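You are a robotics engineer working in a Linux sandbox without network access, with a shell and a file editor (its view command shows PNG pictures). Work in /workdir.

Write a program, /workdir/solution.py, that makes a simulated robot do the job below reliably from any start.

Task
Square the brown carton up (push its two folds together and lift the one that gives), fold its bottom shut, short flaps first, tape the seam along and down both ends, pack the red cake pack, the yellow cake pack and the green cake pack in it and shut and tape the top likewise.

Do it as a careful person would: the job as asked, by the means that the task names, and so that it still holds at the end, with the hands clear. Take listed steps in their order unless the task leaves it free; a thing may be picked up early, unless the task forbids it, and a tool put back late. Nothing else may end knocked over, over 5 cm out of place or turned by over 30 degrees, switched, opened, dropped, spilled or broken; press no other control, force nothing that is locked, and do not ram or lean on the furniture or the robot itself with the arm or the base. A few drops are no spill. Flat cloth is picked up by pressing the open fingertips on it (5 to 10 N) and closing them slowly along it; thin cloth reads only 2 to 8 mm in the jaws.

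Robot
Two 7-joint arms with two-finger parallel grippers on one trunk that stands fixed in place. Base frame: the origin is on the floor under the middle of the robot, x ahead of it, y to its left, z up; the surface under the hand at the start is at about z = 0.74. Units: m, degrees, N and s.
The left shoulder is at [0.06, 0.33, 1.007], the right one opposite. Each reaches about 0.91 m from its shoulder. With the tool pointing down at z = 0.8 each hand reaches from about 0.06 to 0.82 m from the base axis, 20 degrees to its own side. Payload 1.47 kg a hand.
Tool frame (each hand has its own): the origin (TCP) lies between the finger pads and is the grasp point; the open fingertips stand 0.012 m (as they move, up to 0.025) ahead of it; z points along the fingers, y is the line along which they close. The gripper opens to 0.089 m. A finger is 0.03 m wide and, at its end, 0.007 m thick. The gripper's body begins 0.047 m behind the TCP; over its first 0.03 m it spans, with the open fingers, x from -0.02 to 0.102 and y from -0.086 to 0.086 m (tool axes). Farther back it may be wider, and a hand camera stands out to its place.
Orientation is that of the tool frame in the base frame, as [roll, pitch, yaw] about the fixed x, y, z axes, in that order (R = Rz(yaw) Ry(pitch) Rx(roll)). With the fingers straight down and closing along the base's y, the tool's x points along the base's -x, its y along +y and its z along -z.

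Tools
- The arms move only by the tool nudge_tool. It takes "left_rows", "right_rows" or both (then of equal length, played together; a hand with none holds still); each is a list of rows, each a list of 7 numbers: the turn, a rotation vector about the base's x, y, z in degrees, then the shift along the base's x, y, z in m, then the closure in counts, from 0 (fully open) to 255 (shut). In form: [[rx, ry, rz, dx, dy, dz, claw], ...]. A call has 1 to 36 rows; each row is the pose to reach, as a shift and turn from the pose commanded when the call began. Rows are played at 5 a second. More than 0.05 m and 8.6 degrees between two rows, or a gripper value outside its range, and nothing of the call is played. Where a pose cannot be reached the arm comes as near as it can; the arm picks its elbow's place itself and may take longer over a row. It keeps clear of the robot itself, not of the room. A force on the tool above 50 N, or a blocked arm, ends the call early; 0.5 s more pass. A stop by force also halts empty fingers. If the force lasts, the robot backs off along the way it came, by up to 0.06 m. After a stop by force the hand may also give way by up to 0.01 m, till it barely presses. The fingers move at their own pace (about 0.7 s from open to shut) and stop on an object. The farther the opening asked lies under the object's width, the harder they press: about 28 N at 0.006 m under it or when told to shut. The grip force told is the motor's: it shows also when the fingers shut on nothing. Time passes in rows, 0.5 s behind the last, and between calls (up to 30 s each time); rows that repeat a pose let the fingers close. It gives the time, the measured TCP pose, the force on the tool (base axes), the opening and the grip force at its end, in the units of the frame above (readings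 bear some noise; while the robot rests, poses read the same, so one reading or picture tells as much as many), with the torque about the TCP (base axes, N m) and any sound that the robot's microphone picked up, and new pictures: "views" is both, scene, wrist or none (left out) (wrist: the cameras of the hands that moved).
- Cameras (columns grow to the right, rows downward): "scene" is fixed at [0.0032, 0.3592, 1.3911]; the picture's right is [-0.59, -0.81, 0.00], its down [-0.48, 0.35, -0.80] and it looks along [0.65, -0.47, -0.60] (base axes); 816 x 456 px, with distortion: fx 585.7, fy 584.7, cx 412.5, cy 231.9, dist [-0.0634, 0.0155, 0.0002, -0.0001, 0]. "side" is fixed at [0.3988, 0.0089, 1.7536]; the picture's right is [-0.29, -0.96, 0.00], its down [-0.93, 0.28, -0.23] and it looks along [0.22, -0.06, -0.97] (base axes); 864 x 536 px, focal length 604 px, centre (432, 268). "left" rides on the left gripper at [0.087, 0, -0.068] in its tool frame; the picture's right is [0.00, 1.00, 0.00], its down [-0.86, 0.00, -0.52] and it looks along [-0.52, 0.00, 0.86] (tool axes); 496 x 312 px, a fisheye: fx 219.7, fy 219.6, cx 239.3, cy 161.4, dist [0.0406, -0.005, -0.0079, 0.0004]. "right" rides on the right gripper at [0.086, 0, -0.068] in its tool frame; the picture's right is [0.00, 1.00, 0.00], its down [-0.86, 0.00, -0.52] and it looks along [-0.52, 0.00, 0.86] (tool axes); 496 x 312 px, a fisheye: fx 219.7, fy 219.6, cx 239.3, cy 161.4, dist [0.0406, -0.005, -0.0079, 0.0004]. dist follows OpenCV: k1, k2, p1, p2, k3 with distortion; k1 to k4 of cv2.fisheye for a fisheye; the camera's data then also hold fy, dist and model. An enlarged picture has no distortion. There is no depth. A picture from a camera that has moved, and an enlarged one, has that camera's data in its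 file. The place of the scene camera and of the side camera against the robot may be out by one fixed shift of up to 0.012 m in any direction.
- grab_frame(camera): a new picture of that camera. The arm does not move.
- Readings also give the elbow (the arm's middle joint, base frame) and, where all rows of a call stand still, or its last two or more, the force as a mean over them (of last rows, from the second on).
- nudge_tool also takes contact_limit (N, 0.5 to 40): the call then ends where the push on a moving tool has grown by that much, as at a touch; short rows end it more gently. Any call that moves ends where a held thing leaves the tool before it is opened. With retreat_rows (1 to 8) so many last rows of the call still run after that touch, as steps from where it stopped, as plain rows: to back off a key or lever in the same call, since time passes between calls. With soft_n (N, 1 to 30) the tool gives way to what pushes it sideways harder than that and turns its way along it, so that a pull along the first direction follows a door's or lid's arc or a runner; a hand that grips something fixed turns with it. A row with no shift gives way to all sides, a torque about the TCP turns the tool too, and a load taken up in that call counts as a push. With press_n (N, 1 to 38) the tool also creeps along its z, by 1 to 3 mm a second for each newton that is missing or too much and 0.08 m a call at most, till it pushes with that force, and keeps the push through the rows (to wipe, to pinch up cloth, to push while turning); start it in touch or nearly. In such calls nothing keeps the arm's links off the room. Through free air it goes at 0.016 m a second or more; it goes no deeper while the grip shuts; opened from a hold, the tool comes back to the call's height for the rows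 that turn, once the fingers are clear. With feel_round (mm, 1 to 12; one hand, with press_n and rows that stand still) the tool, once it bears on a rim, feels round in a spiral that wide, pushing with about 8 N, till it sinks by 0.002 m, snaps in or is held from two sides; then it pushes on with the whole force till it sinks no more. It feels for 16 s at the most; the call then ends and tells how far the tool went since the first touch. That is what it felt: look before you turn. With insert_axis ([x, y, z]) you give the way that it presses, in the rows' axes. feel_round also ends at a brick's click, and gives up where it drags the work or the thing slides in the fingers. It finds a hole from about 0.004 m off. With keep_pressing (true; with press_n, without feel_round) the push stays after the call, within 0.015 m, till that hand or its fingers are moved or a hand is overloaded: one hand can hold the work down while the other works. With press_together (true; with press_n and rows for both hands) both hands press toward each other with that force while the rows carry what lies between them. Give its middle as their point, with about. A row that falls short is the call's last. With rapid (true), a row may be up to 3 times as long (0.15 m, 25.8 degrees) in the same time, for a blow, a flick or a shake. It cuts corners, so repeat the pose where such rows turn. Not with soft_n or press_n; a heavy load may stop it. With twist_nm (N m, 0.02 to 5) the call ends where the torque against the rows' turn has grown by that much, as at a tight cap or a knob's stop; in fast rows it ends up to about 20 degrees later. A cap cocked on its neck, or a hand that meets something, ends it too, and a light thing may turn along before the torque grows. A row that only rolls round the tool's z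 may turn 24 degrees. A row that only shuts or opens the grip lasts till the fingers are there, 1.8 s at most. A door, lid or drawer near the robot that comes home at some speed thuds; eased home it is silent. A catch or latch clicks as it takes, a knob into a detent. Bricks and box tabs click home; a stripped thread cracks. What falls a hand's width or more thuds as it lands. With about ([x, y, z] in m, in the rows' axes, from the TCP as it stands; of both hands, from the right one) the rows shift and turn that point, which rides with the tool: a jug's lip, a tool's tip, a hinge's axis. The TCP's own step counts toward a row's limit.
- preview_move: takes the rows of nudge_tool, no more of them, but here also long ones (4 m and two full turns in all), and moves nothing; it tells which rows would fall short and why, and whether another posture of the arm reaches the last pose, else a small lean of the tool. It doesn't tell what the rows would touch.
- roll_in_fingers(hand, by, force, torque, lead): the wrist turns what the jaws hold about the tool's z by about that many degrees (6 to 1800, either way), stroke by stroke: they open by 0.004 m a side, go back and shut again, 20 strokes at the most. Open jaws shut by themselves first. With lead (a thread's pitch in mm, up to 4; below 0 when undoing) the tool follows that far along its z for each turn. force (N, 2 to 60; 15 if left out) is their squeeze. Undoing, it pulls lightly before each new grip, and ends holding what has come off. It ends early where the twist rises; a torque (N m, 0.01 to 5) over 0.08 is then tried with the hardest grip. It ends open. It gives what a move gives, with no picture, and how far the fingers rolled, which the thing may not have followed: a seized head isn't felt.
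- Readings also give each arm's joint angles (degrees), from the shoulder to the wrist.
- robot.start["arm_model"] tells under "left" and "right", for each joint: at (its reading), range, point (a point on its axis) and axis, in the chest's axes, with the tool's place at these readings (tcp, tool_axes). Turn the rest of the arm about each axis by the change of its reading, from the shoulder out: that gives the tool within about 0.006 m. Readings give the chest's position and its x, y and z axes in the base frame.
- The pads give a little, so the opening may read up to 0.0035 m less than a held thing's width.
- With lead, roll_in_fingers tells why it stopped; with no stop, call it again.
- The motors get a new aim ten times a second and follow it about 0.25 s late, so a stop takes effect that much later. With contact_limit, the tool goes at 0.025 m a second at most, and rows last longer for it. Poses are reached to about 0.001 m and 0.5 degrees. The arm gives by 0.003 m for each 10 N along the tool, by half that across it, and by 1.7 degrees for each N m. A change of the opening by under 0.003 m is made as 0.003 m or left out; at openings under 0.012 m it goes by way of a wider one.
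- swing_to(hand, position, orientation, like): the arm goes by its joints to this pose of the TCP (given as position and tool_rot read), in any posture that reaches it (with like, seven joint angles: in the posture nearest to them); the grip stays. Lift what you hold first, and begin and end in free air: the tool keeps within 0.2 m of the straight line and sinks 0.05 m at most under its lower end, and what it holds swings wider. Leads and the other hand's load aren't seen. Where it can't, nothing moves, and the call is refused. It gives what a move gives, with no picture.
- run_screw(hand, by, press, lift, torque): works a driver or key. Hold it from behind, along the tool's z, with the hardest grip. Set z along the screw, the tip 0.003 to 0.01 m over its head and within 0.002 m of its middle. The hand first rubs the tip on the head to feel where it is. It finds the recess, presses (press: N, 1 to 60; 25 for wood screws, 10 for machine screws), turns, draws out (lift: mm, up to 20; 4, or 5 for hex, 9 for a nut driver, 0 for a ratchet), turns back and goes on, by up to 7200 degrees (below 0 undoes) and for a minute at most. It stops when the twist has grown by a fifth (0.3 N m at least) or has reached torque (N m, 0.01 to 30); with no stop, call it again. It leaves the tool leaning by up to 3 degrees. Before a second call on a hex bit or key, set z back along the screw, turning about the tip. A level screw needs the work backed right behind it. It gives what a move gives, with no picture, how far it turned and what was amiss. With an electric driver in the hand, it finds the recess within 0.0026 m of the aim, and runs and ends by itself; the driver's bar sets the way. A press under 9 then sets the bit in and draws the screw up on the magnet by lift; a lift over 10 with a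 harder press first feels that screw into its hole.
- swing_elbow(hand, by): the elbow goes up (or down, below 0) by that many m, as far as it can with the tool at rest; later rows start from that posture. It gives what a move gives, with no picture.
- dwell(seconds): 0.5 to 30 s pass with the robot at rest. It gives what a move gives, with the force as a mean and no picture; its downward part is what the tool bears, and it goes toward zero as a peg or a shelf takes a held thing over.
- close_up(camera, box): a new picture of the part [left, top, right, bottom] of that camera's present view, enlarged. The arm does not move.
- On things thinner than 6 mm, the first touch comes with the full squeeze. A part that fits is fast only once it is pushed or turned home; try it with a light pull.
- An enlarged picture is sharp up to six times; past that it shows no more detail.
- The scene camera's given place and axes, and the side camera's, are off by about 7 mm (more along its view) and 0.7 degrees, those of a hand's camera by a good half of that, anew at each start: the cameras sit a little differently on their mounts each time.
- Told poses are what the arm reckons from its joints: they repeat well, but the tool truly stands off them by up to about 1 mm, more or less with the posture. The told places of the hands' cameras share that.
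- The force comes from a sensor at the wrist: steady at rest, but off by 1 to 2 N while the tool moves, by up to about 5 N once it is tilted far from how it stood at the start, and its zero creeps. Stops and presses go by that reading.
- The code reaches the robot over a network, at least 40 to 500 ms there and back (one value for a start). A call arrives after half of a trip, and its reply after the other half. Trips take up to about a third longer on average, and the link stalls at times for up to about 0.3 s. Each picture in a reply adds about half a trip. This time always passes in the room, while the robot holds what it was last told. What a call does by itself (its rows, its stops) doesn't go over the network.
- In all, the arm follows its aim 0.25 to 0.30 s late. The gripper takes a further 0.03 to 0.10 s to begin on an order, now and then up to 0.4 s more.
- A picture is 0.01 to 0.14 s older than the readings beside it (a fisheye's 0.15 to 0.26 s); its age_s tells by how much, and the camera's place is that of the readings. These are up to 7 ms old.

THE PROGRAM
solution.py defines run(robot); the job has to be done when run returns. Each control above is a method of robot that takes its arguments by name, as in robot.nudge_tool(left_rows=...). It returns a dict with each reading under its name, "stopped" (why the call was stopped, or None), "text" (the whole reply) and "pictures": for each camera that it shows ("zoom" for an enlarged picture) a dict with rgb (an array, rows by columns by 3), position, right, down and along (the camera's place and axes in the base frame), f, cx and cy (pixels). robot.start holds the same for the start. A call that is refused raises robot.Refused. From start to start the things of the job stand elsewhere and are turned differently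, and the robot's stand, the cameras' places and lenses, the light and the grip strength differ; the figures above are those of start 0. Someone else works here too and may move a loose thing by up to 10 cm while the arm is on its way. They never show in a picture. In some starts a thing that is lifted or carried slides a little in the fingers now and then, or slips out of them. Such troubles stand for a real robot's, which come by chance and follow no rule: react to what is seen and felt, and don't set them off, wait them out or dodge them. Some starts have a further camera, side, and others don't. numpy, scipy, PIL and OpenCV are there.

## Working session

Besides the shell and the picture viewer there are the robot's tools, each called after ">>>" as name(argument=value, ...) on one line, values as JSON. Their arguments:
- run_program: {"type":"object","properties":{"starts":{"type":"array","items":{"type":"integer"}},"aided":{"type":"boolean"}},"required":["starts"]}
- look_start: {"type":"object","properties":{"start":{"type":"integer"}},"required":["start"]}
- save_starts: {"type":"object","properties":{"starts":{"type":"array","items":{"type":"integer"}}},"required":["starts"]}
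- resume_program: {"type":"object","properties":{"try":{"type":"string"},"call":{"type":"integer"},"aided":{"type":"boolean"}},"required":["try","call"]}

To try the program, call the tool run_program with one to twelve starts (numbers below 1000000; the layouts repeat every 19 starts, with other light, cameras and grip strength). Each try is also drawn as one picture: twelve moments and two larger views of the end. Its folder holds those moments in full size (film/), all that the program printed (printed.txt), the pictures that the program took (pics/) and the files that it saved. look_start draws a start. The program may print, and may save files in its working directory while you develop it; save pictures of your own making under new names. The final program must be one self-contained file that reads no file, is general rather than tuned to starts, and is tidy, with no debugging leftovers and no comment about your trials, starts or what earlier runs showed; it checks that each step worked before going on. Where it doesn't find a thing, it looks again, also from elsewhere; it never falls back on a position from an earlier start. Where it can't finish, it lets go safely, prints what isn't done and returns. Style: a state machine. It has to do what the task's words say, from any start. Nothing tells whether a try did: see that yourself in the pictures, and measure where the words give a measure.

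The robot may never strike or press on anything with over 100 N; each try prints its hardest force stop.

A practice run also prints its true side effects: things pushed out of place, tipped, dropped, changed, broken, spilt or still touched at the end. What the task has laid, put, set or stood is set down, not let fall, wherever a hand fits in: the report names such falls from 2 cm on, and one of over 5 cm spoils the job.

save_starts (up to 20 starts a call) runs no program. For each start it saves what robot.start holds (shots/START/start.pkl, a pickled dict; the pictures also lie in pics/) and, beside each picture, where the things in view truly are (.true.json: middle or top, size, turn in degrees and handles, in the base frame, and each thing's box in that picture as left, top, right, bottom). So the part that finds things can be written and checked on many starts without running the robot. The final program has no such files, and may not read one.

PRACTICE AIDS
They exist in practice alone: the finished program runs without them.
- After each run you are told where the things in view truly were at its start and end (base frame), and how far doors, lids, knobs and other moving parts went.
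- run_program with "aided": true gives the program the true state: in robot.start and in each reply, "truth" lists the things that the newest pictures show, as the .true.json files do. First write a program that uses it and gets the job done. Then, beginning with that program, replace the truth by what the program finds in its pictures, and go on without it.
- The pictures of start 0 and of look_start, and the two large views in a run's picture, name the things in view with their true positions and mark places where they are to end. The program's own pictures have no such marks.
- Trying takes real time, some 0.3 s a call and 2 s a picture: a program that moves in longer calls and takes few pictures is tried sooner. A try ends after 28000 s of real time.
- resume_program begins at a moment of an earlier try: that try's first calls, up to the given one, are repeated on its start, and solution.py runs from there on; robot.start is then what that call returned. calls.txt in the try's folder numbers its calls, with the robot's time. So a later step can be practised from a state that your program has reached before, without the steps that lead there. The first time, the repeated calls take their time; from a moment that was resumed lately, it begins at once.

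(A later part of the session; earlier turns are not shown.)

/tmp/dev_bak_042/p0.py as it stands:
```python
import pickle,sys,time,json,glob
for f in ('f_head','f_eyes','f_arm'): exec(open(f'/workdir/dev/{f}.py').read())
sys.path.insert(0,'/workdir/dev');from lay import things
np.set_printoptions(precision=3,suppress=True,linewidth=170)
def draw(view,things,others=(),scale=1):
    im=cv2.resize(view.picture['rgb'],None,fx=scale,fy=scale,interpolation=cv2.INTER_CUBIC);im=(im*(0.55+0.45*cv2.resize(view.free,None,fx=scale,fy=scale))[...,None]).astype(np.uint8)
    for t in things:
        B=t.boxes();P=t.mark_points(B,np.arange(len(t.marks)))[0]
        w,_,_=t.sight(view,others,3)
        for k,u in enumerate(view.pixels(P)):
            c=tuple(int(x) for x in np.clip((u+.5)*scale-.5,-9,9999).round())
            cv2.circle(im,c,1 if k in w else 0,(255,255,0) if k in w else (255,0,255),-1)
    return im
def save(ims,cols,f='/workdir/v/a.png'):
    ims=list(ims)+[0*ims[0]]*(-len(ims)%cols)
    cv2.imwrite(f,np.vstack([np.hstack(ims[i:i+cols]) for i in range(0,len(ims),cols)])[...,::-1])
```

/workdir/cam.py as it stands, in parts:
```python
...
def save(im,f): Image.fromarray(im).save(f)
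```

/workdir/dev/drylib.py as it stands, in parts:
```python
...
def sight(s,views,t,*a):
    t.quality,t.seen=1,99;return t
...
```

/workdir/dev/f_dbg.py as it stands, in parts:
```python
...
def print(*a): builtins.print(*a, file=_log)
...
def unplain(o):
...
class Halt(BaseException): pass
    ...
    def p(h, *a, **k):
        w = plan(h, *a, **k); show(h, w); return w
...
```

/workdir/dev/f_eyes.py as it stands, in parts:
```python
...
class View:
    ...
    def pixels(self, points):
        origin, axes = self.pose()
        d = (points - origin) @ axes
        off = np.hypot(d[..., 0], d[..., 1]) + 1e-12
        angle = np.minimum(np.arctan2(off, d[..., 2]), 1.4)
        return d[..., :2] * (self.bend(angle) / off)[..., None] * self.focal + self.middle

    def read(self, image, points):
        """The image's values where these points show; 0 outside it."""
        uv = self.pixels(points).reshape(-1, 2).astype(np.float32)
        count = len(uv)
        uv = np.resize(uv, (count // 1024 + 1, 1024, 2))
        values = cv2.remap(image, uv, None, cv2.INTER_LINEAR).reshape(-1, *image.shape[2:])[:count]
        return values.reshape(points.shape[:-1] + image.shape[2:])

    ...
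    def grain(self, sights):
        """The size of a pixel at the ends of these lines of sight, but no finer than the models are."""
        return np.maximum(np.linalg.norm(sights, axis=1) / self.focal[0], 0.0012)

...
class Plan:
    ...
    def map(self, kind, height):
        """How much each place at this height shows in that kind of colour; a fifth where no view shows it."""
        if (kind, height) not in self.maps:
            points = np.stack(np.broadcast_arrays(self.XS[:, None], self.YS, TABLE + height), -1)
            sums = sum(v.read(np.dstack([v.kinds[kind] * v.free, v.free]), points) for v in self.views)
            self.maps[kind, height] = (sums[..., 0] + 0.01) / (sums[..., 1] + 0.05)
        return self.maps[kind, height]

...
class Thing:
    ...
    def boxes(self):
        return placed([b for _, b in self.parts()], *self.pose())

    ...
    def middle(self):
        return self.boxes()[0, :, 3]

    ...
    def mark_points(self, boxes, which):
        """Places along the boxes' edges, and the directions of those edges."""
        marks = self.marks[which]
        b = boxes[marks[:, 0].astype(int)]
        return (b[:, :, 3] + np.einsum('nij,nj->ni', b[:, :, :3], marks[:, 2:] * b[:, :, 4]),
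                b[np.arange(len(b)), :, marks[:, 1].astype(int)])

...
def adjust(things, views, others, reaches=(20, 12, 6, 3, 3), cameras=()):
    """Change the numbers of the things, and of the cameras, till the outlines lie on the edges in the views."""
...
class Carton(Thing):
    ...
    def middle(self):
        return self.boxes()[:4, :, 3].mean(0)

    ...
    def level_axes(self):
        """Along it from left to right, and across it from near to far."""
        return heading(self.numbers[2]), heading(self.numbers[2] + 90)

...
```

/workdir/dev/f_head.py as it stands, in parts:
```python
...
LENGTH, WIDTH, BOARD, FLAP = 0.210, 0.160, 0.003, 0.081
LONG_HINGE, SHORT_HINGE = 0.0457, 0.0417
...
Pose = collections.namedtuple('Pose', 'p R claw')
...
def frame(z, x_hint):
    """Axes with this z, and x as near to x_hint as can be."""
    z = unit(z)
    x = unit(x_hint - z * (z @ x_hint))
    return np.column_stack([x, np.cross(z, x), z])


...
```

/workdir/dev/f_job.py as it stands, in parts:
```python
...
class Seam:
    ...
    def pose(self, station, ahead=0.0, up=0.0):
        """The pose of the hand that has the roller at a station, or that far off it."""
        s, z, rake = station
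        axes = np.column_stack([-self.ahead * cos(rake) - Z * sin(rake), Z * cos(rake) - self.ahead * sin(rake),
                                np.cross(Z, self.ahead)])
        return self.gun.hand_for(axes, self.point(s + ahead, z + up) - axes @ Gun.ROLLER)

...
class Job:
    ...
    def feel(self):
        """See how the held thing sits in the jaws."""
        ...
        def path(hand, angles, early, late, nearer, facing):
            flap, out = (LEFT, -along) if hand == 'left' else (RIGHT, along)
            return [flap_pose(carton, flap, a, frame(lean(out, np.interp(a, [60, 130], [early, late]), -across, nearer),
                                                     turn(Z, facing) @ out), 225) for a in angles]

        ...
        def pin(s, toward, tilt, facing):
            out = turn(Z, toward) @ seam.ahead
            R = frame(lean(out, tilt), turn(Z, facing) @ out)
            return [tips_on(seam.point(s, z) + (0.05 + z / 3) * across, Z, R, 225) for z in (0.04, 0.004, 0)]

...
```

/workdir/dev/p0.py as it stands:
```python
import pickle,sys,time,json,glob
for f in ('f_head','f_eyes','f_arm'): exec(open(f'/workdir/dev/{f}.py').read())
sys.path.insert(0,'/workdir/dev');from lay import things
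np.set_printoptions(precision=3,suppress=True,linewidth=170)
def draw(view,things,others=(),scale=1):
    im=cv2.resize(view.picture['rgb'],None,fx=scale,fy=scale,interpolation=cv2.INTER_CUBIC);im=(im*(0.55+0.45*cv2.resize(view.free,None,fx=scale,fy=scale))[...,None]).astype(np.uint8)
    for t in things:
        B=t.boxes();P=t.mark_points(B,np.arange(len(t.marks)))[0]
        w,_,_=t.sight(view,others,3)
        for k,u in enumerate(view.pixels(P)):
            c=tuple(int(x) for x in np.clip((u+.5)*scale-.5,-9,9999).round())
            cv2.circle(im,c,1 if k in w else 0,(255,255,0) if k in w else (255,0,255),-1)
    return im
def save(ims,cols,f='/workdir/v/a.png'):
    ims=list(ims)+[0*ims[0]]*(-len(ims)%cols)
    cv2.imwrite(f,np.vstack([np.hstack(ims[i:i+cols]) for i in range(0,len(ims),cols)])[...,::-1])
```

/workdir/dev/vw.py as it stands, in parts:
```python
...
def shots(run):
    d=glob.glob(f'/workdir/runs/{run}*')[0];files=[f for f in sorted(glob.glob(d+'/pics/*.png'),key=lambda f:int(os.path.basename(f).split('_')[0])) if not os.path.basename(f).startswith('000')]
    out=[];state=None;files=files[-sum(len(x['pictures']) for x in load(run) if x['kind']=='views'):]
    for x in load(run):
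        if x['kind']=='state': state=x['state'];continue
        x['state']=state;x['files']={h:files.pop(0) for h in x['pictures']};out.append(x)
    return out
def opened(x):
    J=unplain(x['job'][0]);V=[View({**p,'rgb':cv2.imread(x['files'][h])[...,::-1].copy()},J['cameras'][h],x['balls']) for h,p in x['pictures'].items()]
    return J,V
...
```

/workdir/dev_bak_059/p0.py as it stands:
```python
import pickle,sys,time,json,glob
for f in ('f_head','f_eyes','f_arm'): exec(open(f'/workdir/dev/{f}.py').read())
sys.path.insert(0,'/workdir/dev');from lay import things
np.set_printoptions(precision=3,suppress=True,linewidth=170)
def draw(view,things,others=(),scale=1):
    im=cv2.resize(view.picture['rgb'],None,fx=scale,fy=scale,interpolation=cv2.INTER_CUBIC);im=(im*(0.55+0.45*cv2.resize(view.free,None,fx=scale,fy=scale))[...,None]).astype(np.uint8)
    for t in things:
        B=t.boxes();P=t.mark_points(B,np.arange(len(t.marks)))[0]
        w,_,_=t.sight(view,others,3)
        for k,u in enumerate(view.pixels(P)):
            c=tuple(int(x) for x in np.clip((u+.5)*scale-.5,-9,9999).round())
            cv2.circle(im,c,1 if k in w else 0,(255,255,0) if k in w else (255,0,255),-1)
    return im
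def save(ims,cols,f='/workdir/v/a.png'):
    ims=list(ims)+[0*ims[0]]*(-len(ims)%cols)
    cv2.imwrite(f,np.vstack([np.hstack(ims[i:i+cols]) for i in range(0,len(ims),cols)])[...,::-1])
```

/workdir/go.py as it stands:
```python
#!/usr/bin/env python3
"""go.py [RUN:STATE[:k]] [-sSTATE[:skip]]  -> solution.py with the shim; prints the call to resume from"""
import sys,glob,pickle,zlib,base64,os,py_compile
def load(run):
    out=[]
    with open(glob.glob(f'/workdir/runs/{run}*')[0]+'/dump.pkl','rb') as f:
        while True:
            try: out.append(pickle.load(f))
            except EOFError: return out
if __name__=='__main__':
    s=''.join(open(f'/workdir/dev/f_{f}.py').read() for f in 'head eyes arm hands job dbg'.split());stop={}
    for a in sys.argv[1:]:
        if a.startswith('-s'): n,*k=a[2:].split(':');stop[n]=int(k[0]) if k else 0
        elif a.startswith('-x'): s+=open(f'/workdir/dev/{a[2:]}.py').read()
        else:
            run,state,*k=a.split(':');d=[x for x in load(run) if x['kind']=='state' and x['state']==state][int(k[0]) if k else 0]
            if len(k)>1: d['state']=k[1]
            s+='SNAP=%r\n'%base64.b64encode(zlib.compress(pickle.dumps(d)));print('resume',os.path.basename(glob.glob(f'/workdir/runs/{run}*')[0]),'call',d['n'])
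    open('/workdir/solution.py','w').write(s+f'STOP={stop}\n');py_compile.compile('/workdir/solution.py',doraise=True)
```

```bash
cd /workdir; cp -r dev dev_bak_060; for s in 57 58 59 61 67 72 74 71 75 60 62 65; do echo "## $s"; grep -vE '^(==|  )' runs/060_start$s/log.txt | cut -c1-160; done
```

```text
## 57
taped [1 1 1 1 1 1 1 1 1 1 1 1 1 1 1 1 1 1]
taped [1 1 1 1 1 1 1 1 1 1 1 1 1 1 1 1 1 1]
The carton is packed, and taped at both ends.
## 58
taped [1 1 1 1 1 1 1 1 1 1 1 1 1 1 1 1 1 1]
taped [1 1 1 1 1 1 1 1 1 1 1 1 1 1 1 1 1 1]
The carton is packed, and taped at both ends.
## 59
taped [1 1 1 1 1 1 1 1 1 1 1 1 1 1 1 1 1 1]
taped [1 1 1 1 1 1 1 1 1 1 1 1 1 1 1 1 1 1]
The carton is packed, and taped at both ends.
## 61
taped [1 1 1 1 1 1 1 1 1 1 1 1 1 1 1 1 1 1]
taped [1 1 1 1 1 1 1 1 1 1 1 1 1 1 1 1 1 1]
The carton is packed, and taped at both ends.
## 67
taped [1 1 1 1 1 1 1 1 1 1 1 1 1 1 1 1 1 1]
taped [1 1 1 1 1 1 1 1 1 1 1 1 1 1 1 1 1 1]
The carton is packed, and taped at both ends.
## 72
taped [1 1 1 1 1 1 1 1 1 1 1 1 1 1 1 1 1 1]
taped [1 1 1 1 1 1 1 1 1 1 1 1 1 1 1 1 1 1]
The carton is packed, and taped at both ends.
## 74
taped [1 1 1 1 1 1 1 1 1 1 1 1 1 1 1 1 1 1]
taped [1 1 1 1 1 1 1 1 1 1 1 1 1 1 1 1 1 1]
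The carton is packed, and taped at both ends.
## 71
taped [1 1 1 1 1 1 1 1 1 1 1 1 1 1 1 1 1 1]
taped [1 1 1 1 1 1 1 1 1 1 1 1 1 1 1 1 1 1]
The carton is packed, and taped at both ends.
## 75
check_tape: the carton is not seen shut
taped [1 1 1 1 1 1 1 1 1 1 1 1 1 1 1 1 1 1]
pack: the green pack has left the jaws
taped [1 1 1 1 1 1 1 1 1 1 1 1 1 1 1 1 1 1]
The carton is packed, and taped at both ends.
## 60
taped [1 1 1 1 1 1 1 1 1 1 1 1 1 1 1 1 1 1]
taped [1 1 1 1 1 1 1 1 1 1 1 1 1 1 1 1 1 1]
The carton is packed, and taped at both ends.
## 62
tape: the tape gun has left the jaws
return_gun: stopped (right hand): the held thing left the tool; the commanded pose is now the measured one
taped [1 1 1 1 0 0 0 1 1 1 1 1 1 1 1 1 1 1]
taped [1 1 1 1 0 0 0 1 1 1 1 1 1 1 1 1 1 1]
check_tape: the carton is not seen shut
taped [1 1 1 1 0 0 0 1 1 1 1 1 1 1 1 1 1 1]
taped [1 1 1 1 0 0 0 1 1 1 1 1 1 1 1 1 1 1]
check_tape: the carton is not seen shut
tape: stopped (right hand): the held thing left the tool; the commanded pose is now the measured one
taped [1 1 1 1 1 1 1 1 1 1 1 1 1 1 1 1 1 1]
pack: stopped in row 5 (right hand): the held thing left the tool; the commanded pose is now the measured one
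taped [1 1 1 1 1 1 1 1 1 1 1 1 1 1 1 1 1 1]
The carton is packed, and taped at both ends.
## 65
taped [1 1 1 1 1 1 1 1 1 1 1 1 1 1 1 1 1 1]
taped [1 1 1 1 1 1 1 1 1 1 1 1 1 1 1 1 1 1]
The carton is packed, and taped at both ends.
```

```bash
cd /workdir && grep -E '^(==|taped|[a-z_]+:)' runs/060_start62/log.txt | cut -c1-100 | awk '{printf "%s | ", $0} END {print ""}' | sed 's/== //g; s/call //g; s/ cpu=[0-9]*//g' | cut -c1-3500; echo; grep -n -B8 "not seen shut" runs/060_start75/log.txt runs/060_start62/log.txt | grep -v nudge | cut -c1-260 | sed 's/runs.060_//'
```

```text
survey 0 t=0 | make_room 30 t=38 | bring_carton 30 t=38 | bring_carton 49 t=78 | bring_carton 65 t=107 | square 65 t=107 | true_up 96 t=173 | true_up 116 t=207 | turn_over 122 t=213 | fold_short 141 t=250 | fold_long 164 t=298 | take_gun 200 t=370 | tape 225 t=418 | tape: the tape gun has left the jaws | recover 251 t=454 | find_gun 255 t=462 | topple_gun 288 t=513 | find_gun 293 t=542 | fetch_gun 306 t=557 | find_gun 320 t=596 | fetch_gun 332 t=609 | find_gun 352 t=651 | take_stock 366 t=671 | take_gun 373 t=688 | tape 392 t=737 | return_gun 455 t=832 | return_gun: stopped (right hand): the held thing left the tool; the commanded pose is now the measur | recover 464 t=850 | find_gun 464 t=850 | fetch_gun 477 t=866 | find_gun 498 t=910 | take_stock 511 t=926 | check_tape 517 t=940 | taped [1 1 1 1 0 0 0 1 1 1 1 1 1 1 1 1 1 1] | taped [1 1 1 1 0 0 0 1 1 1 1 1 1 1 1 1 1 1] | check_tape: the carton is not seen shut | recover 538 t=974 | take_stock 538 t=974 | take_gun 543 t=980 | tape 561 t=1023 | return_gun 621 t=1113 | check_tape 636 t=1140 | taped [1 1 1 1 0 0 0 1 1 1 1 1 1 1 1 1 1 1] | taped [1 1 1 1 0 0 0 1 1 1 1 1 1 1 1 1 1 1] | check_tape: the carton is not seen shut | recover 656 t=1167 | take_stock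 656 t=1167 | take_gun 661 t=1173 | tape 680 t=1219 | tape: stopped (right hand): the held thing left the tool; the commanded pose is now the measured one | recover 688 t=1232 | find_gun 688 t=1232 | topple_gun 716 t=1270 | find_gun 721 t=1298 | fetch_gun 736 t=1318 | find_gun 749 t=1353 | fetch_gun 760 t=1366 | find_gun 779 t=1406 | take_stock 792 t=1423 | take_gun 797 t=1434 | tape 817 t=1485 | return_gun 877 t=1576 | check_tape 893 t=1605 | taped [1 1 1 1 1 1 1 1 1 1 1 1 1 1 1 1 1 1] | turn_over 903 t=1618 | turn_over 933 t=1666 | spread_flaps 954 t=1708 | spread_flaps 977 t=1752 | check_packs 985 t=1761 | pack 992 t=1774 | pack: stopped in row 5 (right hand): the held thing left the tool; the commanded pose is now the mea | recover 1009 t=1807 | find_pack 1010 t=1812 | take_stock 1027 t=1838 | spread_flaps 1033 t=1851 | check_packs 1036 t=1861 | pack 1041 t=1870 | check_packs 1069 t=1928 | push_pack 1077 t=1938 | check_packs 1091 t=1970 | pack 1099 t=1980 | check_packs 1123 t=2032 | push_pack 1130 t=2040 | check_packs 1146 t=2075 | pack 1157 t=2089 | check_packs 1184 t=2142 | fold_short 1190 t=2149 | fold_long 1208 t=2190 | take_gun 1242 t=2261 | tape 1267 t=2306 | return_gun 1331 t=2405 | check_tape 1346 t=2434 | taped [1 1 1 1 1 1 1 1 1 1 1 1 1 1 1 1 1 1] | end 1358 t=2451 Carton[ 0.496 -0.132][-71.8  88.8  90.   90.   88.8  89.6] q0.91/301 | 

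start75/log.txt-281-== check_tape call 346 t=576 cpu=76
start75/log.txt-282-      [349] swing right [  97.  -36. -126.  132.  -19.  -13.  -27.] -> [ 124.  -26. -124.   81.   13.   88.   83.] 4.9s gaps 0.052 0.558 GOT [ 121.  -28. -120.   81.   11.   87.   84.]
start75/log.txt-284-   true [357, 358] C[ 0.58  -0.111  0.866] O[ 0.58  -0.111] yaw -71.9 up [ 0. -1. -0.] tilt 0.0 th 89.5 bb=90 bt=2 fb=90 lb=90 rb=90 red[0.551, 0.23, 0.759]60 yellow[0.578, 0.105, 0.759]9 green[0.701, 0.201, 0.759]-115 blue[0.679, 
start75/log.txt-285-   fit Carton[ 0.58  -0.111][-71.9  89.4  90.   90.   92.   77.8] q0.82/377
start75/log.txt:286:check_tape: the carton is not seen shut
--
start62/log.txt-413-   true [527, 528] C[ 0.498 -0.124  0.866] O[ 0.498 -0.122] yaw -71.8 up [ 0. -1. -0.] tilt 0.1 th 88.9 bb=90 bt=2 fb=90 lb=90 rb=90 rt=1 red[0.358, 0.261, 0.759]76 yellow[0.488, 0.196, 0.759]-111 green[0.647, 0.263, 0.759]25
start62/log.txt-414-   fit Carton[ 0.499 -0.125][-71.8  90.8  90.   82.7  89.1  89.1] q0.90/311
start62/log.txt-415-taped [1 1 1 1 0 0 0 1 1 1 1 1 1 1 1 1 1 1]
start62/log.txt-416-   true [532, 533] C[ 0.498 -0.124  0.866] O[ 0.498 -0.122] yaw -71.8 up [ 0. -1. -0.] tilt 0.1 th 88.9 bb=90 fb=90 lb=90 rb=90 rt=1 red[0.358, 0.261, 0.759]76 yellow[0.488, 0.196, 0.759]-111 green[0.647, 0.263, 0.759]25 blue[0.467
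start62/log.txt-417-   fit Carton[ 0.499 -0.124][-71.9  90.5  90.   86.2  90.   88.4] q0.90/258
start62/log.txt-418-taped [1 1 1 1 0 0 0 1 1 1 1 1 1 1 1 1 1 1]
start62/log.txt-419-   true [537, 538] C[ 0.498 -0.124  0.866] O[ 0.498 -0.122] yaw -71.8 up [ 0. -1. -0.] tilt 0.1 th 88.9 bb=90 fb=90 lb=90 rb=90 rt=1 red[0.358, 0.261, 0.759]76 yellow[0.488, 0.196, 0.759]-111 green[0.647, 0.263, 0.759]25 blue[0.467
start62/log.txt-420-   fit Carton[ 0.499 -0.125][-72.   90.4  90.   86.2  67.2  91. ] q0.84/295
start62/log.txt:421:check_tape: the carton is not seen shut
--
start62/log.txt-521-taped [1 1 1 1 0 0 0 1 1 1 1 1 1 1 1 1 1 1]
start62/log.txt-522-      [647] swing right [ 22.  30. -56.  72.  49. 115.  47.] -> [ 50. -16. -67. 113.  25.  81.  75.] 5.1s gaps 0.177 0.361 GOT [ 47. -14. -65. 113.  27.  82.  74.]
start62/log.txt-523-   true [650, 651] C[ 0.5   -0.125  0.866] O[ 0.5   -0.123] yaw -71.3 up [ 0. -1.  0.] tilt 0.0 th 88.9 bb=90 bt=2 fb=90 lb=90 rb=90 rt=1 red[0.358, 0.261, 0.759]76 yellow[0.488, 0.196, 0.759]-111 green[0.647, 0.263, 0.759]25 blue[
start62/log.txt-524-   fit Carton[ 0.501 -0.126][-71.6  90.5  90.   90.   86.8  90.1] q0.92/255
start62/log.txt-525-taped [1 1 1 1 0 0 0 1 1 1 1 1 1 1 1 1 1 1]
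start62/log.txt-526-      [653] swing left [103. -19. -85. 110.  23.  66.  92.] -> [ 93.  -4. -64.  97.  14.  74. 120.] 1.6s gaps 0.176 0.334 GOT [ 98.  -5. -67.  97.  13.  74. 121.]
start62/log.txt-527-   true [655, 656] C[ 0.5   -0.125  0.866] O[ 0.5   -0.124] yaw -71.3 up [ 0. -1. -0.] tilt 0.1 th 88.9 bb=90 fb=90 lb=90 rb=90 rt=1 red[0.358, 0.261, 0.759]76 yellow[0.488, 0.196, 0.759]-111 green[0.647, 0.263, 0.759]25 blue[0.465
start62/log.txt-528-   fit Carton[ 0.501 -0.126][-71.4  90.4  90.   90.   69.2  89.2] q0.86/304
start62/log.txt:529:check_tape: the carton is not seen shut
```

```bash
cd /workdir && cat dev/g5.py | head -40; sed -n '/^== tape call 392/,/^== return_gun/p' runs/060_start62/log.txt | grep -v "true\|swing\|plan" | cut -c1-110 | sed 's/nudge //; s/^ *//' | sed -n '12,70p'
```

```text
exec(open('/workdir/dev/vw.py').read())
ims=[]
for run in sys.argv[1:]:
    for x in [x for x in shots(run) if x['state']=='check_tape'][1:]:
        J,V=opened(x);c=J['carton'];adjust([c],V,[]);along,across=c.level_axes();top=c.middle()+(LONG_HINGE+BOARD/2)*Z
        v=V[1];P=top+(LENGTH/2+BOARD)*along-np.array([[0],[0.016],[0.028],[0.04],[.094]])*Z
        im=cv2.resize(v.rgb.astype(np.uint8),None,fx=4,fy=4,interpolation=cv2.INTER_CUBIC);U=((v.pixels(P)+.5)*4).astype(int)
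        for u in U: cv2.circle(im,tuple(u.tolist()),1,(0,255,255),-1)
        u=U[2];im=np.pad(im,((300,300),(300,300),(0,0)))[u[1]+150:u[1]+450,u[0]+130:u[0]+470].copy()
        cv2.putText(im,run[-2:]+' '+str(v.shows_tape(P[1:4],across).astype(int)),(5,20),0,.6,(255,255,0),2);ims.append(im)
save(ims,4)
[412] t=766 R[ 0.524 -0.256  1.083] F[ 0.  -3.6 -5.5] w0.0221 g28 
[413] t=767 R[ 0.523 -0.255  1.083] F[ 0.7 -4.  -5.2] w0.0224 g28 
[414] t=769 R[ 0.522 -0.255  1.131] F[-0.1 -2.5 -2.1] w0.0224 g28 heard=rip, rip
[415] t=770 R[ 0.522 -0.252  1.133] F[-0.1 -3.8  0.1] w0.0224 g28 
[416] t=773 R[ 0.52  -0.248  1.153] F[-1.5  2.1 -5. ] w0.0221 g28 
[417] t=774 R[ 0.521 -0.249  1.15 ] F[-1.6  2.  -5. ] w0.0221 g28 
[418] t=775 R[ 0.52  -0.249  1.148] F[-1.5  2.  -4.9] w0.0221 g28 
[419] t=776 R[ 0.521 -0.249  1.146] F[-1.4  1.9 -4.6] w0.0221 g28 
[420] t=777 R[ 0.521 -0.248  1.144] F[-1.7  2.3 -4.8] w0.0221 g28 
[421] t=778 R[ 0.521 -0.248  1.142] F[-1.4  2.1 -4.9] w0.0221 g28 
[422] t=779 R[ 0.52  -0.248  1.141] F[-1.5  2.  -5.1] w0.0221 g28 
[423] t=780 R[ 0.52  -0.248  1.14 ] F[-1.4  1.7 -0.1] w0.0221 g28 
[424] t=781 R[ 0.52  -0.249  1.14 ] F[-1.5  1.7  2.2] w0.0221 g28 
[425] t=783 R[ 0.5   -0.189  1.141] F[-1.9  1.3  3. ] w0.0221 g28 heard=rip
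[426] t=786 R[ 0.481 -0.128  1.139] F[-1.9  0.6  2.4] w0.0221 g28 heard=rip
[427] t=788 L[ 0.464 -0.027  0.956] F[1.8 0.2 0.6] w0.0547 g0 stopped=stopped in row 3 (left hand)
[428] t=789 L[ 0.462 -0.018  0.977] F[1.7 0.6 0.7] w0.0547 g0 
[429] t=790 L[ 0.462 -0.018  0.978] F[1.8 0.2 0.6] w0.0105 g0 
[433] t=797 L[ 0.543 -0.059  0.943] F[ 1.3 -0.4  1.6] w0.0105 g0 
[434] t=798 L[ 0.544 -0.059  0.939] F[1.6 0.1 5.1] w0.0105 g0 
[435] t=799 L[ 0.544 -0.059  0.939] F[-1.   3.7 14.3] w0.0105 g0 
[436] t=800 L[ 0.544 -0.059  0.939] F[-1.2  4.6 22.1] w0.0105 g0 
[437] t=801 R[ 0.48  -0.128  1.139] F[-1.9  2.4  0.3] w0.0221 g28 
[438] t=802 R[ 0.48  -0.128  1.139] F[-2.   2.6  1.6] w0.0221 g27 
[439] t=805 R[ 0.456 -0.051  1.129] F[-1.7  0.5  2.7] w0.0221 g27 
[440] t=809 R[0.429 0.034 1.111] F[-2.9  1.5  3.9] w0.0221 g28 heard=snap, rip
[441] t=810 R[0.429 0.033 1.112] F[-2.5  1.2  2. ] w0.0221 g28 
[442] t=813 R[0.406 0.104 1.09 ] F[-2.9  0.7  2.4] w0.0221 g28 heard=rip
[443] t=815 R[0.399 0.126 1.081] F[-3.2  1.  -4.6] w0.0221 g28 
[444] t=816 R[0.401 0.121 1.081] F[-3.  1. -5.] w0.0221 g28 
[445] t=817 R[0.402 0.117 1.081] F[-3.3  0.9 -5.3] w0.0221 g28 
[446] t=818 R[0.404 0.114 1.081] F[-3.7  3.1 -4.5] w0.0221 g28 
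[447] t=819 R[0.403 0.111 1.08 ] F[-4.1  4.6 -4.5] w0.0221 g28 
[448] t=820 R[0.404 0.109 1.081] F[-4.4  5.9 -4.4] w0.0221 g28 heard=rip
[449] t=821 R[0.404 0.107 1.081] F[-4.3  6.6 -4.4] w0.0224 g29 
[450] t=822 R[0.404 0.107 1.082] F[-4.7  6.8 -4.3] w0.0224 g28 
[451] t=824 R[0.404 0.106 1.039] F[-4.4  6.4 -4.6] w0.0224 g27 heard=rip
[452] t=825 R[0.404 0.106 1.039] F[-4.8  6.5 -5.1] w0.0224 g28 
[453] t=826 R[0.404 0.105 1.039] F[-5.   6.9 -4.6] w0.0224 g28 
[454] t=830 R[0.393 0.146 1.138] F[-3.   1.4 -5.2] w0.0221 g28 heard=snap
[455] t=832 L[ 0.554 -0.056  0.979] F[ 1.2 -0.4  1.3] w0.0105 g0 
== return_gun call 455 t=832 cpu=133
```

```bash
cd /workdir && cat dev/vw.py; cat > dev/g6.py <<'EOF'
exec(open('/workdir/dev/vw.py').read())
ims=[]
run=sys.argv[1]
for x in [x for x in shots(run) if x['state']=='check_tape']:
    if str(list(x['n'].values())[0]) not in sys.argv[2:]: continue
    J,V=opened(x);c=J['carton'];adjust([c],V,[]);along,across=c.level_axes();top=c.middle()+(LONG_HINGE+BOARD/2)*Z
    for v in V:
        u,w=np.meshgrid(np.linspace(-.125,.125,500),np.linspace(.06,-.06,240))
        im=v.read(v.rgb,top+u[...,None]*along+w[...,None]*across).clip(0,255).astype(np.uint8).copy()
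        cv2.putText(im,str(x['n']),(5,20),0,.5,(255,255,0),1);ims.append(im)
save(ims,2)
EOF
grep -n "true \[" runs/060_start62/log.txt | sed -n '/\[52[0-9], /p;/\[64[0-9], /p;/\[90[0-9], /p' | cut -c1-30; OMP_NUM_THREADS=1 python3 dev/g6.py 060_start62 527 650 902 903 901 644 645
```

```text
"""offline access to the views of a run: V(run) -> list of dicts with .views (View objects), job state"""
import pickle,sys,time,json,glob,os
for f in ('f_head','f_eyes','f_arm','f_hands','f_job'): exec(compile(open(f'/workdir/dev/{f}.py').read(),f,'exec'))
_d=open('/workdir/dev/f_dbg.py').read();exec(_d[_d.index('def plain'):_d.index('class Spy')]);exec(_d[_d.index('def tell'):_d.index('def snapshot')])
sys.path.insert(0,'/workdir');from go import load
np.set_printoptions(precision=3,suppress=True,linewidth=170)
_p=open('/workdir/dev/p0.py').read();exec(_p[_p.index('def draw'):])
def shots(run):
    d=glob.glob(f'/workdir/runs/{run}*')[0];files=[f for f in sorted(glob.glob(d+'/pics/*.png'),key=lambda f:int(os.path.basename(f).split('_')[0])) if not os.path.basename(f).startswith('000')]
    out=[];state=None;files=files[-sum(len(x['pictures']) for x in load(run) if x['kind']=='views'):]
    for x in load(run):
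        if x['kind']=='state': state=x['state'];continue
        x['state']=state;x['files']={h:files.pop(0) for h in x['pictures']};out.append(x)
    return out
def opened(x):
    J=unplain(x['job'][0]);V=[View({**p,'rgb':cv2.imread(x['files'][h])[...,::-1].copy()},J['cameras'][h],x['balls']) for h,p in x['pictures'].items()]
    return J,V
def at(run,n): return opened([x for x in shots(run) if n in x['n'].values()][0])
413:   true [527, 528] C[ 0.49
519:   true [644, 645] C[ 0.5 
728:   true [902, 903] C[ 0.49
```

View /workdir/v/a.png

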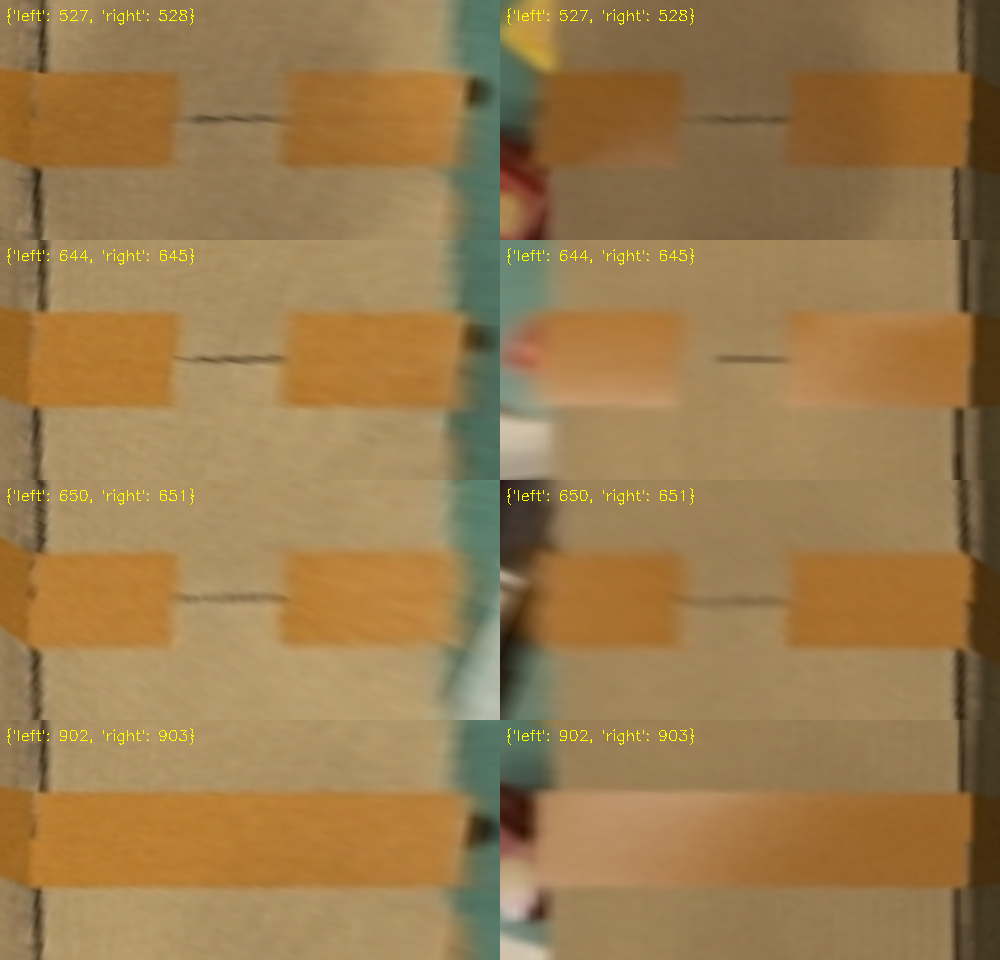

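```bash
cd /workdir && cat > dev/g7.py <<'EOF'
import re,glob,sys
import numpy as np
for f in sorted(glob.glob('runs/060_*/log.txt'))+sorted(glob.glob('runs/057_*/log.txt')):
    for part in re.split(r'(?m)^== ',open(f).read()):
        if not part.startswith('tape '): continue
        L=part.split('\n'); pin=[l for l in L if 'plan left' in l]; feel=[l for l in L if 'feel' in l]
        N=[(m[1],np.array(m[2].split(),float),np.array(m[3].split(),float),l) for l in L if (m:=re.search(r'nudge t=\d+ ([LR])\[([^\]]*)\] F\[([^\]]*)\]',l))]
        hs=''.join(n[0] for n in N); m=list(re.finditer('L+',hs))
        if len(m)<3: continue
        k=[x for x in m if x.end()-x.start()>3 and hs[x.end():x.end()+8]=='R'*8][-1]
        zero=min(n[2][2] for n in N[k.start()-9:k.start()])
        out=[]
        for a,b in zip([N[k.start()-1]]+N[k.end():],N[k.end():k.end()+9]):
            if np.linalg.norm(a[1]-b[1])>.04: out.append('%.1f%s'%(b[2][2]-zero,''.join(w[0] for w in re.findall('rip|snap',b[3]))))
        print(f[5:16],re.search(r'\(.*\)',pin[0])[0],'pinF%.0f'%N[k.end()-1][2][2],re.search(r'\[.*\]',feel[-1])[0].replace('  ',' '),*out[:3])
EOF
python3 dev/g7.py | cut -c1-110
```

```text
060_start57 (0.03, -40, 60, 180) pinF21 [-0.001 0.  -0.171 0.001] 3.8rr 4.1r 3.5rr
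060_start57 (0.08, -40, 60, 180) pinF23 [-0.001 0.002 -0.85  0.001] 10.6rr 7.9rrr 8.2rr
060_start58 (0.03, -40, 60, 180) pinF20 [-0.002 0.003 -1.866 0.002] 7.6rr 6.7rr 7.7r
060_start58 (0.08, -40, 60, 180) pinF20 [-0.001 0.001 -0.206 0.002] 8.1rr 7.4r 7.2rr
060_start59 (0.03, -40, 60, 180) pinF21 [-0.001 0.002 -0.541 0.001] 6.6rr 6.6rr 6.8r
060_start59 (0.08, -40, 60, 180) pinF20 [-0.001 0.003 -0.446 0.002] 7.8rr 7.2rr 7.0r
060_start60 (0.03, -40, 60, 180) pinF19 [-0.001 0.001 -0.021 0.001] 7.2rr 7.3r 7.5rr
060_start60 (0.03, -40, 60, 180) pinF19 [-0.001 0.001 -0.076 0.001] 8.2rr 7.9r 7.7rr
060_start61 (0.03, -40, 60, 180) pinF19 [-0.002 0.   0.943 0.003] 8.2rr 7.7rr 8.1rr
060_start61 (0.03, -40, 60, 180) pinF20 [-0.002 0.001 0.317 0.003] 7.2rr 7.4r 7.2rr
060_start62 (0.03, -40, 60, 180) pinF22 [-0.004 0.014 -6.87  0.002] 7.8 9.0sr 7.5r
060_start62 (0.08, -40, 60, 0) pinF22 [-0.005 0.014 -7.318 0.002] 7.7 7.8 7.8sr
060_start62 (0.08, -40, 60, 0) pinF23 [-0.004 0.01 -2.877 0.002] 6.7r 7.2rr 7.1r
060_start62 (0.08, -40, 60, 180) pinF24 [-0.004 0.013 -5.332 0.002] 7.3rr 7.5rr 6.4r
060_start65 (0.03, -40, 60, 180) pinF20 [-0.002 0.006 -2.635 0.002] 7.8rr 7.7rr 7.7r
060_start65 (0.03, -40, 60, 180) pinF21 [-0.   0.002 -1.111 0.002] 7.9rr 7.2rr 7.5r
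060_start67 (0.03, -40, 60, 180) pinF21 [-0.002 0.002 -1.919 0.002] 7.6rr 6.4rr 7.5r
060_start67 (0.03, -40, 60, 180) pinF20 [-0.001 0.002 0.058 0.002] 7.5rr 6.7rr 7.4r
060_start71 (0.08, -40, 60, 180) pinF21 [-0.004 0.005 -1.57  0.002] 6.4rr 6.8rr 6.9r
060_start71 (0.08, -40, 60, 180) pinF22 [-0.003 0.004 -1.091 0.003] 6.7rr 6.5rr 6.4r
060_start72 (0.03, -40, 60, 180) pinF20 [-0.004 0.007 -3.048 0.002] 7.5rr 7.5rr 7.8r
060_start72 (0.03, -40, 60, 180) pinF20 [-0.004 0.008 -3.811 0.002] 7.0rr 7.2rr 7.4r
060_start74 (0.03, -40, 60, 180) pinF20 [-0.004 0.003 -0.274 0.001] 6.5rr 6.5rr 7.0r
060_start74 (0.03, -40, 60, 180) pinF20 [-0.006 0.008 -2.036 0.002] 7.1rr 6.8rr 7.5r
060_start75 (0.08, -40, 60, 180) pinF22 [0.001 0.001 0.242 0.002] 2.7rr 3.0rr 3.1r
060_start75 (0.08, -40, 60, 180) pinF20 [-0.  -0.  -0.552 0.002] 4.1rr 3.1r 2.9rr
057_start41 (0.03, -40, 60, 180) pinF20 [0.001 0.  1.655 0.002] 6.8rr 7.0r 7.1rr
057_start41 (0.03, -40, 60, 180) pinF19 [-0.  -0.   0.614 0.002] 8.0rr 6.5r 7.0rr
057_start43 (0.03, -40, 60, 180) pinF21 [-0.004 0.005 5.46  0.002] 6.7rr 7.2rr 6.6r
057_start43 (0.03, -40, 60, 180) pinF18 [-0.001 -0.001 0.353 0.002] 8.2rr 6.5r 7.9rr
057_start44 (0.03, -40, 60, 180) pinF19 [-0.002 0.001 0.244 0.003] 7.3rr 7.3r 7.3rr
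057_start44 (0.08, -40, 60, 180) pinF20 [-0.003 0.001 -0.103 0.003] 8.1rr 7.2r 7.8rr
057_start45 (0.03, -40, 60, 180) pinF20 [-0.004 0.003 -0.459 0.002] 8.4rr 7.4rr 8.1r
057_start45 (0.03, -40, 60, 180) pinF19 [-0.002 0.004 -0.557 0.002] 7.7rr 8.1rr 7.3r
057_start46 (0.03, -40, 60, 180) pinF21 [-0.002 0.002 -0.801 0.003] 6.9rr 6.9rr 6.9r
057_start46 (0.03, -40, 60, 180) pinF20 [-0.003 0.002 -0.772 0.002] 6.8rr 7.1r 6.9rr
057_start46 (0.08, -40, 60, 0) pinF20 [-0.005 0.002 2.152 0.002] 8.2rr 7.9rr 8.3r
057_start47 (0.03, -40, 60, 180) pinF20 [-0.004 0.002 -1.299 0.003] 7.6rr 7.8rr 7.8r
057_start47 (0.03, -40, 60, 180) pinF20 [-0.004 0.004 -1.374 0.003] 7.9rr 7.7rr 6.5r
057_start47 (0.08, -40, 60, 0) pinF21 [-0.006 0.005 -2.734 0.003] 7.4rr 6.7r 6.4rr
057_start47 (0.08, -40, 60, 0) pinF22 [-0.005 0.003 -1.436 0.003] 7.8rr 6.6rr 7.2rr
057_start49 (0.03, -40, 60, 180) pinF19 [ 0.   0.003 -2.156 0.001] 7.8rr 7.4r 6.7rr
057_start49 (0.03, -40, 60, 180) pinF20 [-0.   0.  -0.854 0.001] 8.4rr 7.8r 8.0rr
057_start50 (0.03, -40, 60, 180) pinF20 [0.  0.001 0.141 0.002] 7.0rr 6.7rr 6.4r
057_start50 (0.03, -40, 60, 180) pinF18 [-0.   0.001 0.661 0.002] 6.9rr 6.6rr 6.3r
057_start51 (0.08, -40, 60, 180) pinF21 [ 0.001 -0.  -0.584 0.001] 7.5rr 5.9rr 7.6r
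057_start51 (0.08, -40, 60, 180) pinF21 [-0.001 0.001 -1.933 0.002] 8.4rr 7.9r 7.1rr
057_start52 (0.08, -40, 60, 180) pinF20 [-0.004 0.001 1.1  0.003] 7.7rr 6.7rr 7.5r
057_start54 (0.03, -40, 60, 180) pinF17 [-0.004 0.005 -1.654 0.003] 7.7r 7.6rr 7.1r
057_start54 (0.03, -40, 60, 180) pinF18 [-0.002 0.005 -1.621 0.002] 7.4rr 7.1rr 6.6r
057_start54 (0.08, -40, 60, 0) pinF22 [-0.003 0.005 2.998 0.002] 8.1rr 7.3r 7.9rr
057_start56 (0.08, -40, 60, 180) pinF20 [-0.003 0.008 -4.746 0.003] 7.2r 6.9rr 7.1r
057_start56 (0.08, -40, 60, 180) pinF21 [ 0.001 -0.   0.093 0.003] 7.5rr 5.8r 6.4rr
```

```bash
cd /workdir && cat > dev/g8.py <<'EOF'
exec(open('/workdir/dev/vw.py').read())
import pickle
out=[]
for run in sys.argv[1:]:
    S=shots(run)
    for x in S:
        J=unplain(x['job'][0]);h=J['held']
        if not h or not isinstance(h.thing,Gun) or h.hangs or list(x['n'])!=['right']: continue
        J,V=opened(x);h=J['held'];p=V[0].picture
        C=np.column_stack([p['right'],p['down'],p['along']]);Ct=np.column_stack([[0,1,0],[-.857,0,-.515],[-.515,0,.857]])
        t=[t for n,t in x['truth'].items() if 'gun' in n]
        out.append((run,x['n']['right'],x['state']))
        print(run,x['n']['right'],x['state'],h.numbers,{k:v for k,v in t[0].items() if k in('centre','yaw','tilt','axes')} if t else None)
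EOF
OMP_NUM_THREADS=1 python3 dev/g8.py 060_start62 | cut -c1-170 | head -14; grep "feel" runs/060_start62/log.txt | tr -s ' ' | tr '\n' ';' | cut -c1-1500; tail -1 runs/060_start62/log.txt | grep -o "\] q[^ ]* \[.*{'surv"; python3 - <<'EOF'
import sys; sys.path.insert(0,'/workdir')
from go import load
for x in load('060_start62'):
    if x['kind']=='views':
        t=[t for n,t in x['truth'].items() if 'gun' in n]
        if t: print(t[0]); break
EOF
```

```text
060_start62 227 tape [0. 0. 0. 0.] {'centre': [0.468, -0.513, 0.812], 'yaw': 17.0, 'tilt': 2}
060_start62 238 tape [-0.003  0.006 -2.428  0.002] {'centre': [0.562, -0.341, 1.02], 'yaw': -10.0, 'tilt': 94}
060_start62 348 fetch_gun [0. 0. 0. 0.] {'centre': [0.467, -0.513, 0.811], 'yaw': 17.0, 'tilt': 2}
060_start62 394 tape [0. 0. 0. 0.] {'centre': [0.467, -0.514, 0.813], 'yaw': 17.0, 'tilt': 0}
060_start62 404 tape [-0.003  0.008 -5.104  0.001] {'centre': [0.562, -0.328, 1.02], 'yaw': 1.0, 'tilt': 97}
060_start62 494 fetch_gun [0. 0. 0. 0.] {'centre': [0.468, -0.514, 0.811], 'yaw': 17.0, 'tilt': 2}
060_start62 563 tape [0. 0. 0. 0.] {'centre': [0.467, -0.515, 0.813], 'yaw': 17.0, 'tilt': 1}
060_start62 574 tape [-0.004  0.007 -3.185  0.002] {'centre': [0.564, -0.329, 1.019], 'yaw': -3.0, 'tilt': 94}
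060_start62 632 return_gun [-0.005  0.014 -7.318  0.002] {'centre': [0.463, -0.516, 0.818], 'yaw': 17.0, 'tilt': 9}
060_start62 682 tape [0. 0. 0. 0.] {'centre': [0.466, -0.516, 0.812], 'yaw': 17.0, 'tilt': 2}
060_start62 775 fetch_gun [0. 0. 0. 0.] {'centre': [0.465, -0.515, 0.811], 'yaw': 18.0, 'tilt': 2}
060_start62 819 tape [0. 0. 0. 0.] {'centre': [0.465, -0.517, 0.813], 'yaw': 18.0, 'tilt': 1}
060_start62 830 tape [-0.004  0.01  -5.607  0.001] {'centre': [0.569, -0.319, 1.02], 'yaw': 6.0, 'tilt': 98}
060_start62 889 return_gun [-0.004  0.01  -2.877  0.002] {'centre': [0.462, -0.517, 0.816], 'yaw': 18.0, 'tilt': 6}
 feel [-0.003 0.006 -2.428 0.002] q0.69/75; feel [-0.004 0.013 -7.692 0.002] q0.67/73; feel [0. 0.001 1.101 0.002] q0.81/80; feel [-0.003 0.008 -5.104 0.001] q0.62/74; feel [-0.004 0.014 -6.87 0.002] q0.68/74; feel [-0.002 0.001 1.614 0.002] q0.76/80; feel [-0.004 0.007 -3.185 0.002] q0.68/79; feel [-0.005 0.014 -7.318 0.002] q0.61/74; feel [-0.003 0.002 -0.289 0.002] q0.80/78; feel [-0.005 0.006 -2.423 0.002] q0.64/79; feel [-0. 0.001 1.517 0.002] q0.81/79; feel [-0.004 0.01 -5.607 0.002] q0.62/75; feel [-0.004 0.01 -2.877 0.002] q0.59/82; feel [-0.002 0.003 1.66 0.002] q0.79/81; feel [-0.001 0.002 1.748 0.001] q0.72/13; feel [ 0.001 0.002 -2.55 0.001] q0.58/14; feel [ 0.002 -0.003 -0.997 0. ] q0.53/14; feel [-0.003 0.007 -3.648 0.002] q0.64/73; feel [-0.004 0.013 -5.332 0.002] q0.66/78; feel [-0.009 0.015 -7.423 0.001] q0.65/77;
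] q0.68/602 [-0.    -0.003 -0.001 -0.001  0.    -0.002] [-0.001  0.002 -0.009  0.004 -0.     0.005] {'surv
{'name': 'blue tape gun', 'centre': [0.468, -0.513, 0.769], 'size': [0.307, 0.125, 0.058], 'yaw': 17.0, 'tilt': 0, 'foot_top_z': [0.74, 0.798], 'handles': [[0.383, -0.556, 0.769]]}
```

```bash
cd /workdir && sed -n '/^def draw/,$p' dev/p0.py | head -30; cat > dev/g9.py <<'EOF'
exec(open('/workdir/dev/vw.py').read())
S=shots(sys.argv[1]);ims=[]
def tool_of(p):
    C=np.column_stack([p['right'],p['down'],p['along']]);Ct=frame([-.52,0,.86],np.array([0,1.,0]))
    R=C@Ct.T;return Pose(np.array(p['position'])-R@[.0865,0,-.068],R,255)
for n in map(int,sys.argv[2:]):
    x=[x for x in S if x['n'].get('right')==n][0];J,V=opened(x);h=J['held'];v=V[0];h.tool=tool_of(v.picture);h.numbers=np.zeros(4)
    adjust([h],V,[],(16,10,5,3,3));print(n,h.numbers,h.quality,h.seen)
    im=cv2.resize(v.rgb.astype(np.uint8),None,fx=3,fy=3,interpolation=cv2.INTER_CUBIC)
    which,planes,due=h.sight(v,[],3);P=h.mark_points(h.boxes(),which)[0];eye,axes=v.pose();miss=((P-eye)@axes*planes).sum(1)/v.grain(P-eye)
    for u,m in zip(((v.pixels(P)+.5)*3).astype(int),miss): cv2.circle(im,tuple(u.tolist()),2,(0,255,0) if abs(m)<1.5 else (255,0,255),-1)
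    ims.append(im[100:800,400:1100].copy())
save(ims,2)
EOF
OMP_NUM_THREADS=1 python3 dev/g9.py 060_start62 227 348
```

```text
def draw(view,things,others=(),scale=1):
    im=cv2.resize(view.picture['rgb'],None,fx=scale,fy=scale,interpolation=cv2.INTER_CUBIC);im=(im*(0.55+0.45*cv2.resize(view.free,None,fx=scale,fy=scale))[...,None]).astype(np.uint8)
    for t in things:
        B=t.boxes();P=t.mark_points(B,np.arange(len(t.marks)))[0]
        w,_,_=t.sight(view,others,3)
        for k,u in enumerate(view.pixels(P)):
            c=tuple(int(x) for x in np.clip((u+.5)*scale-.5,-9,9999).round())
            cv2.circle(im,c,1 if k in w else 0,(255,255,0) if k in w else (255,0,255),-1)
    return im
def save(ims,cols,f='/workdir/v/a.png'):
    ims=list(ims)+[0*ims[0]]*(-len(ims)%cols)
    cv2.imwrite(f,np.vstack([np.hstack(ims[i:i+cols]) for i in range(0,len(ims),cols)])[...,::-1])
227 [-0.002  0.005 -2.432  0.002] 0.6875 75
348 [ 0.002 -0.     1.192  0.002] 0.8 80
```

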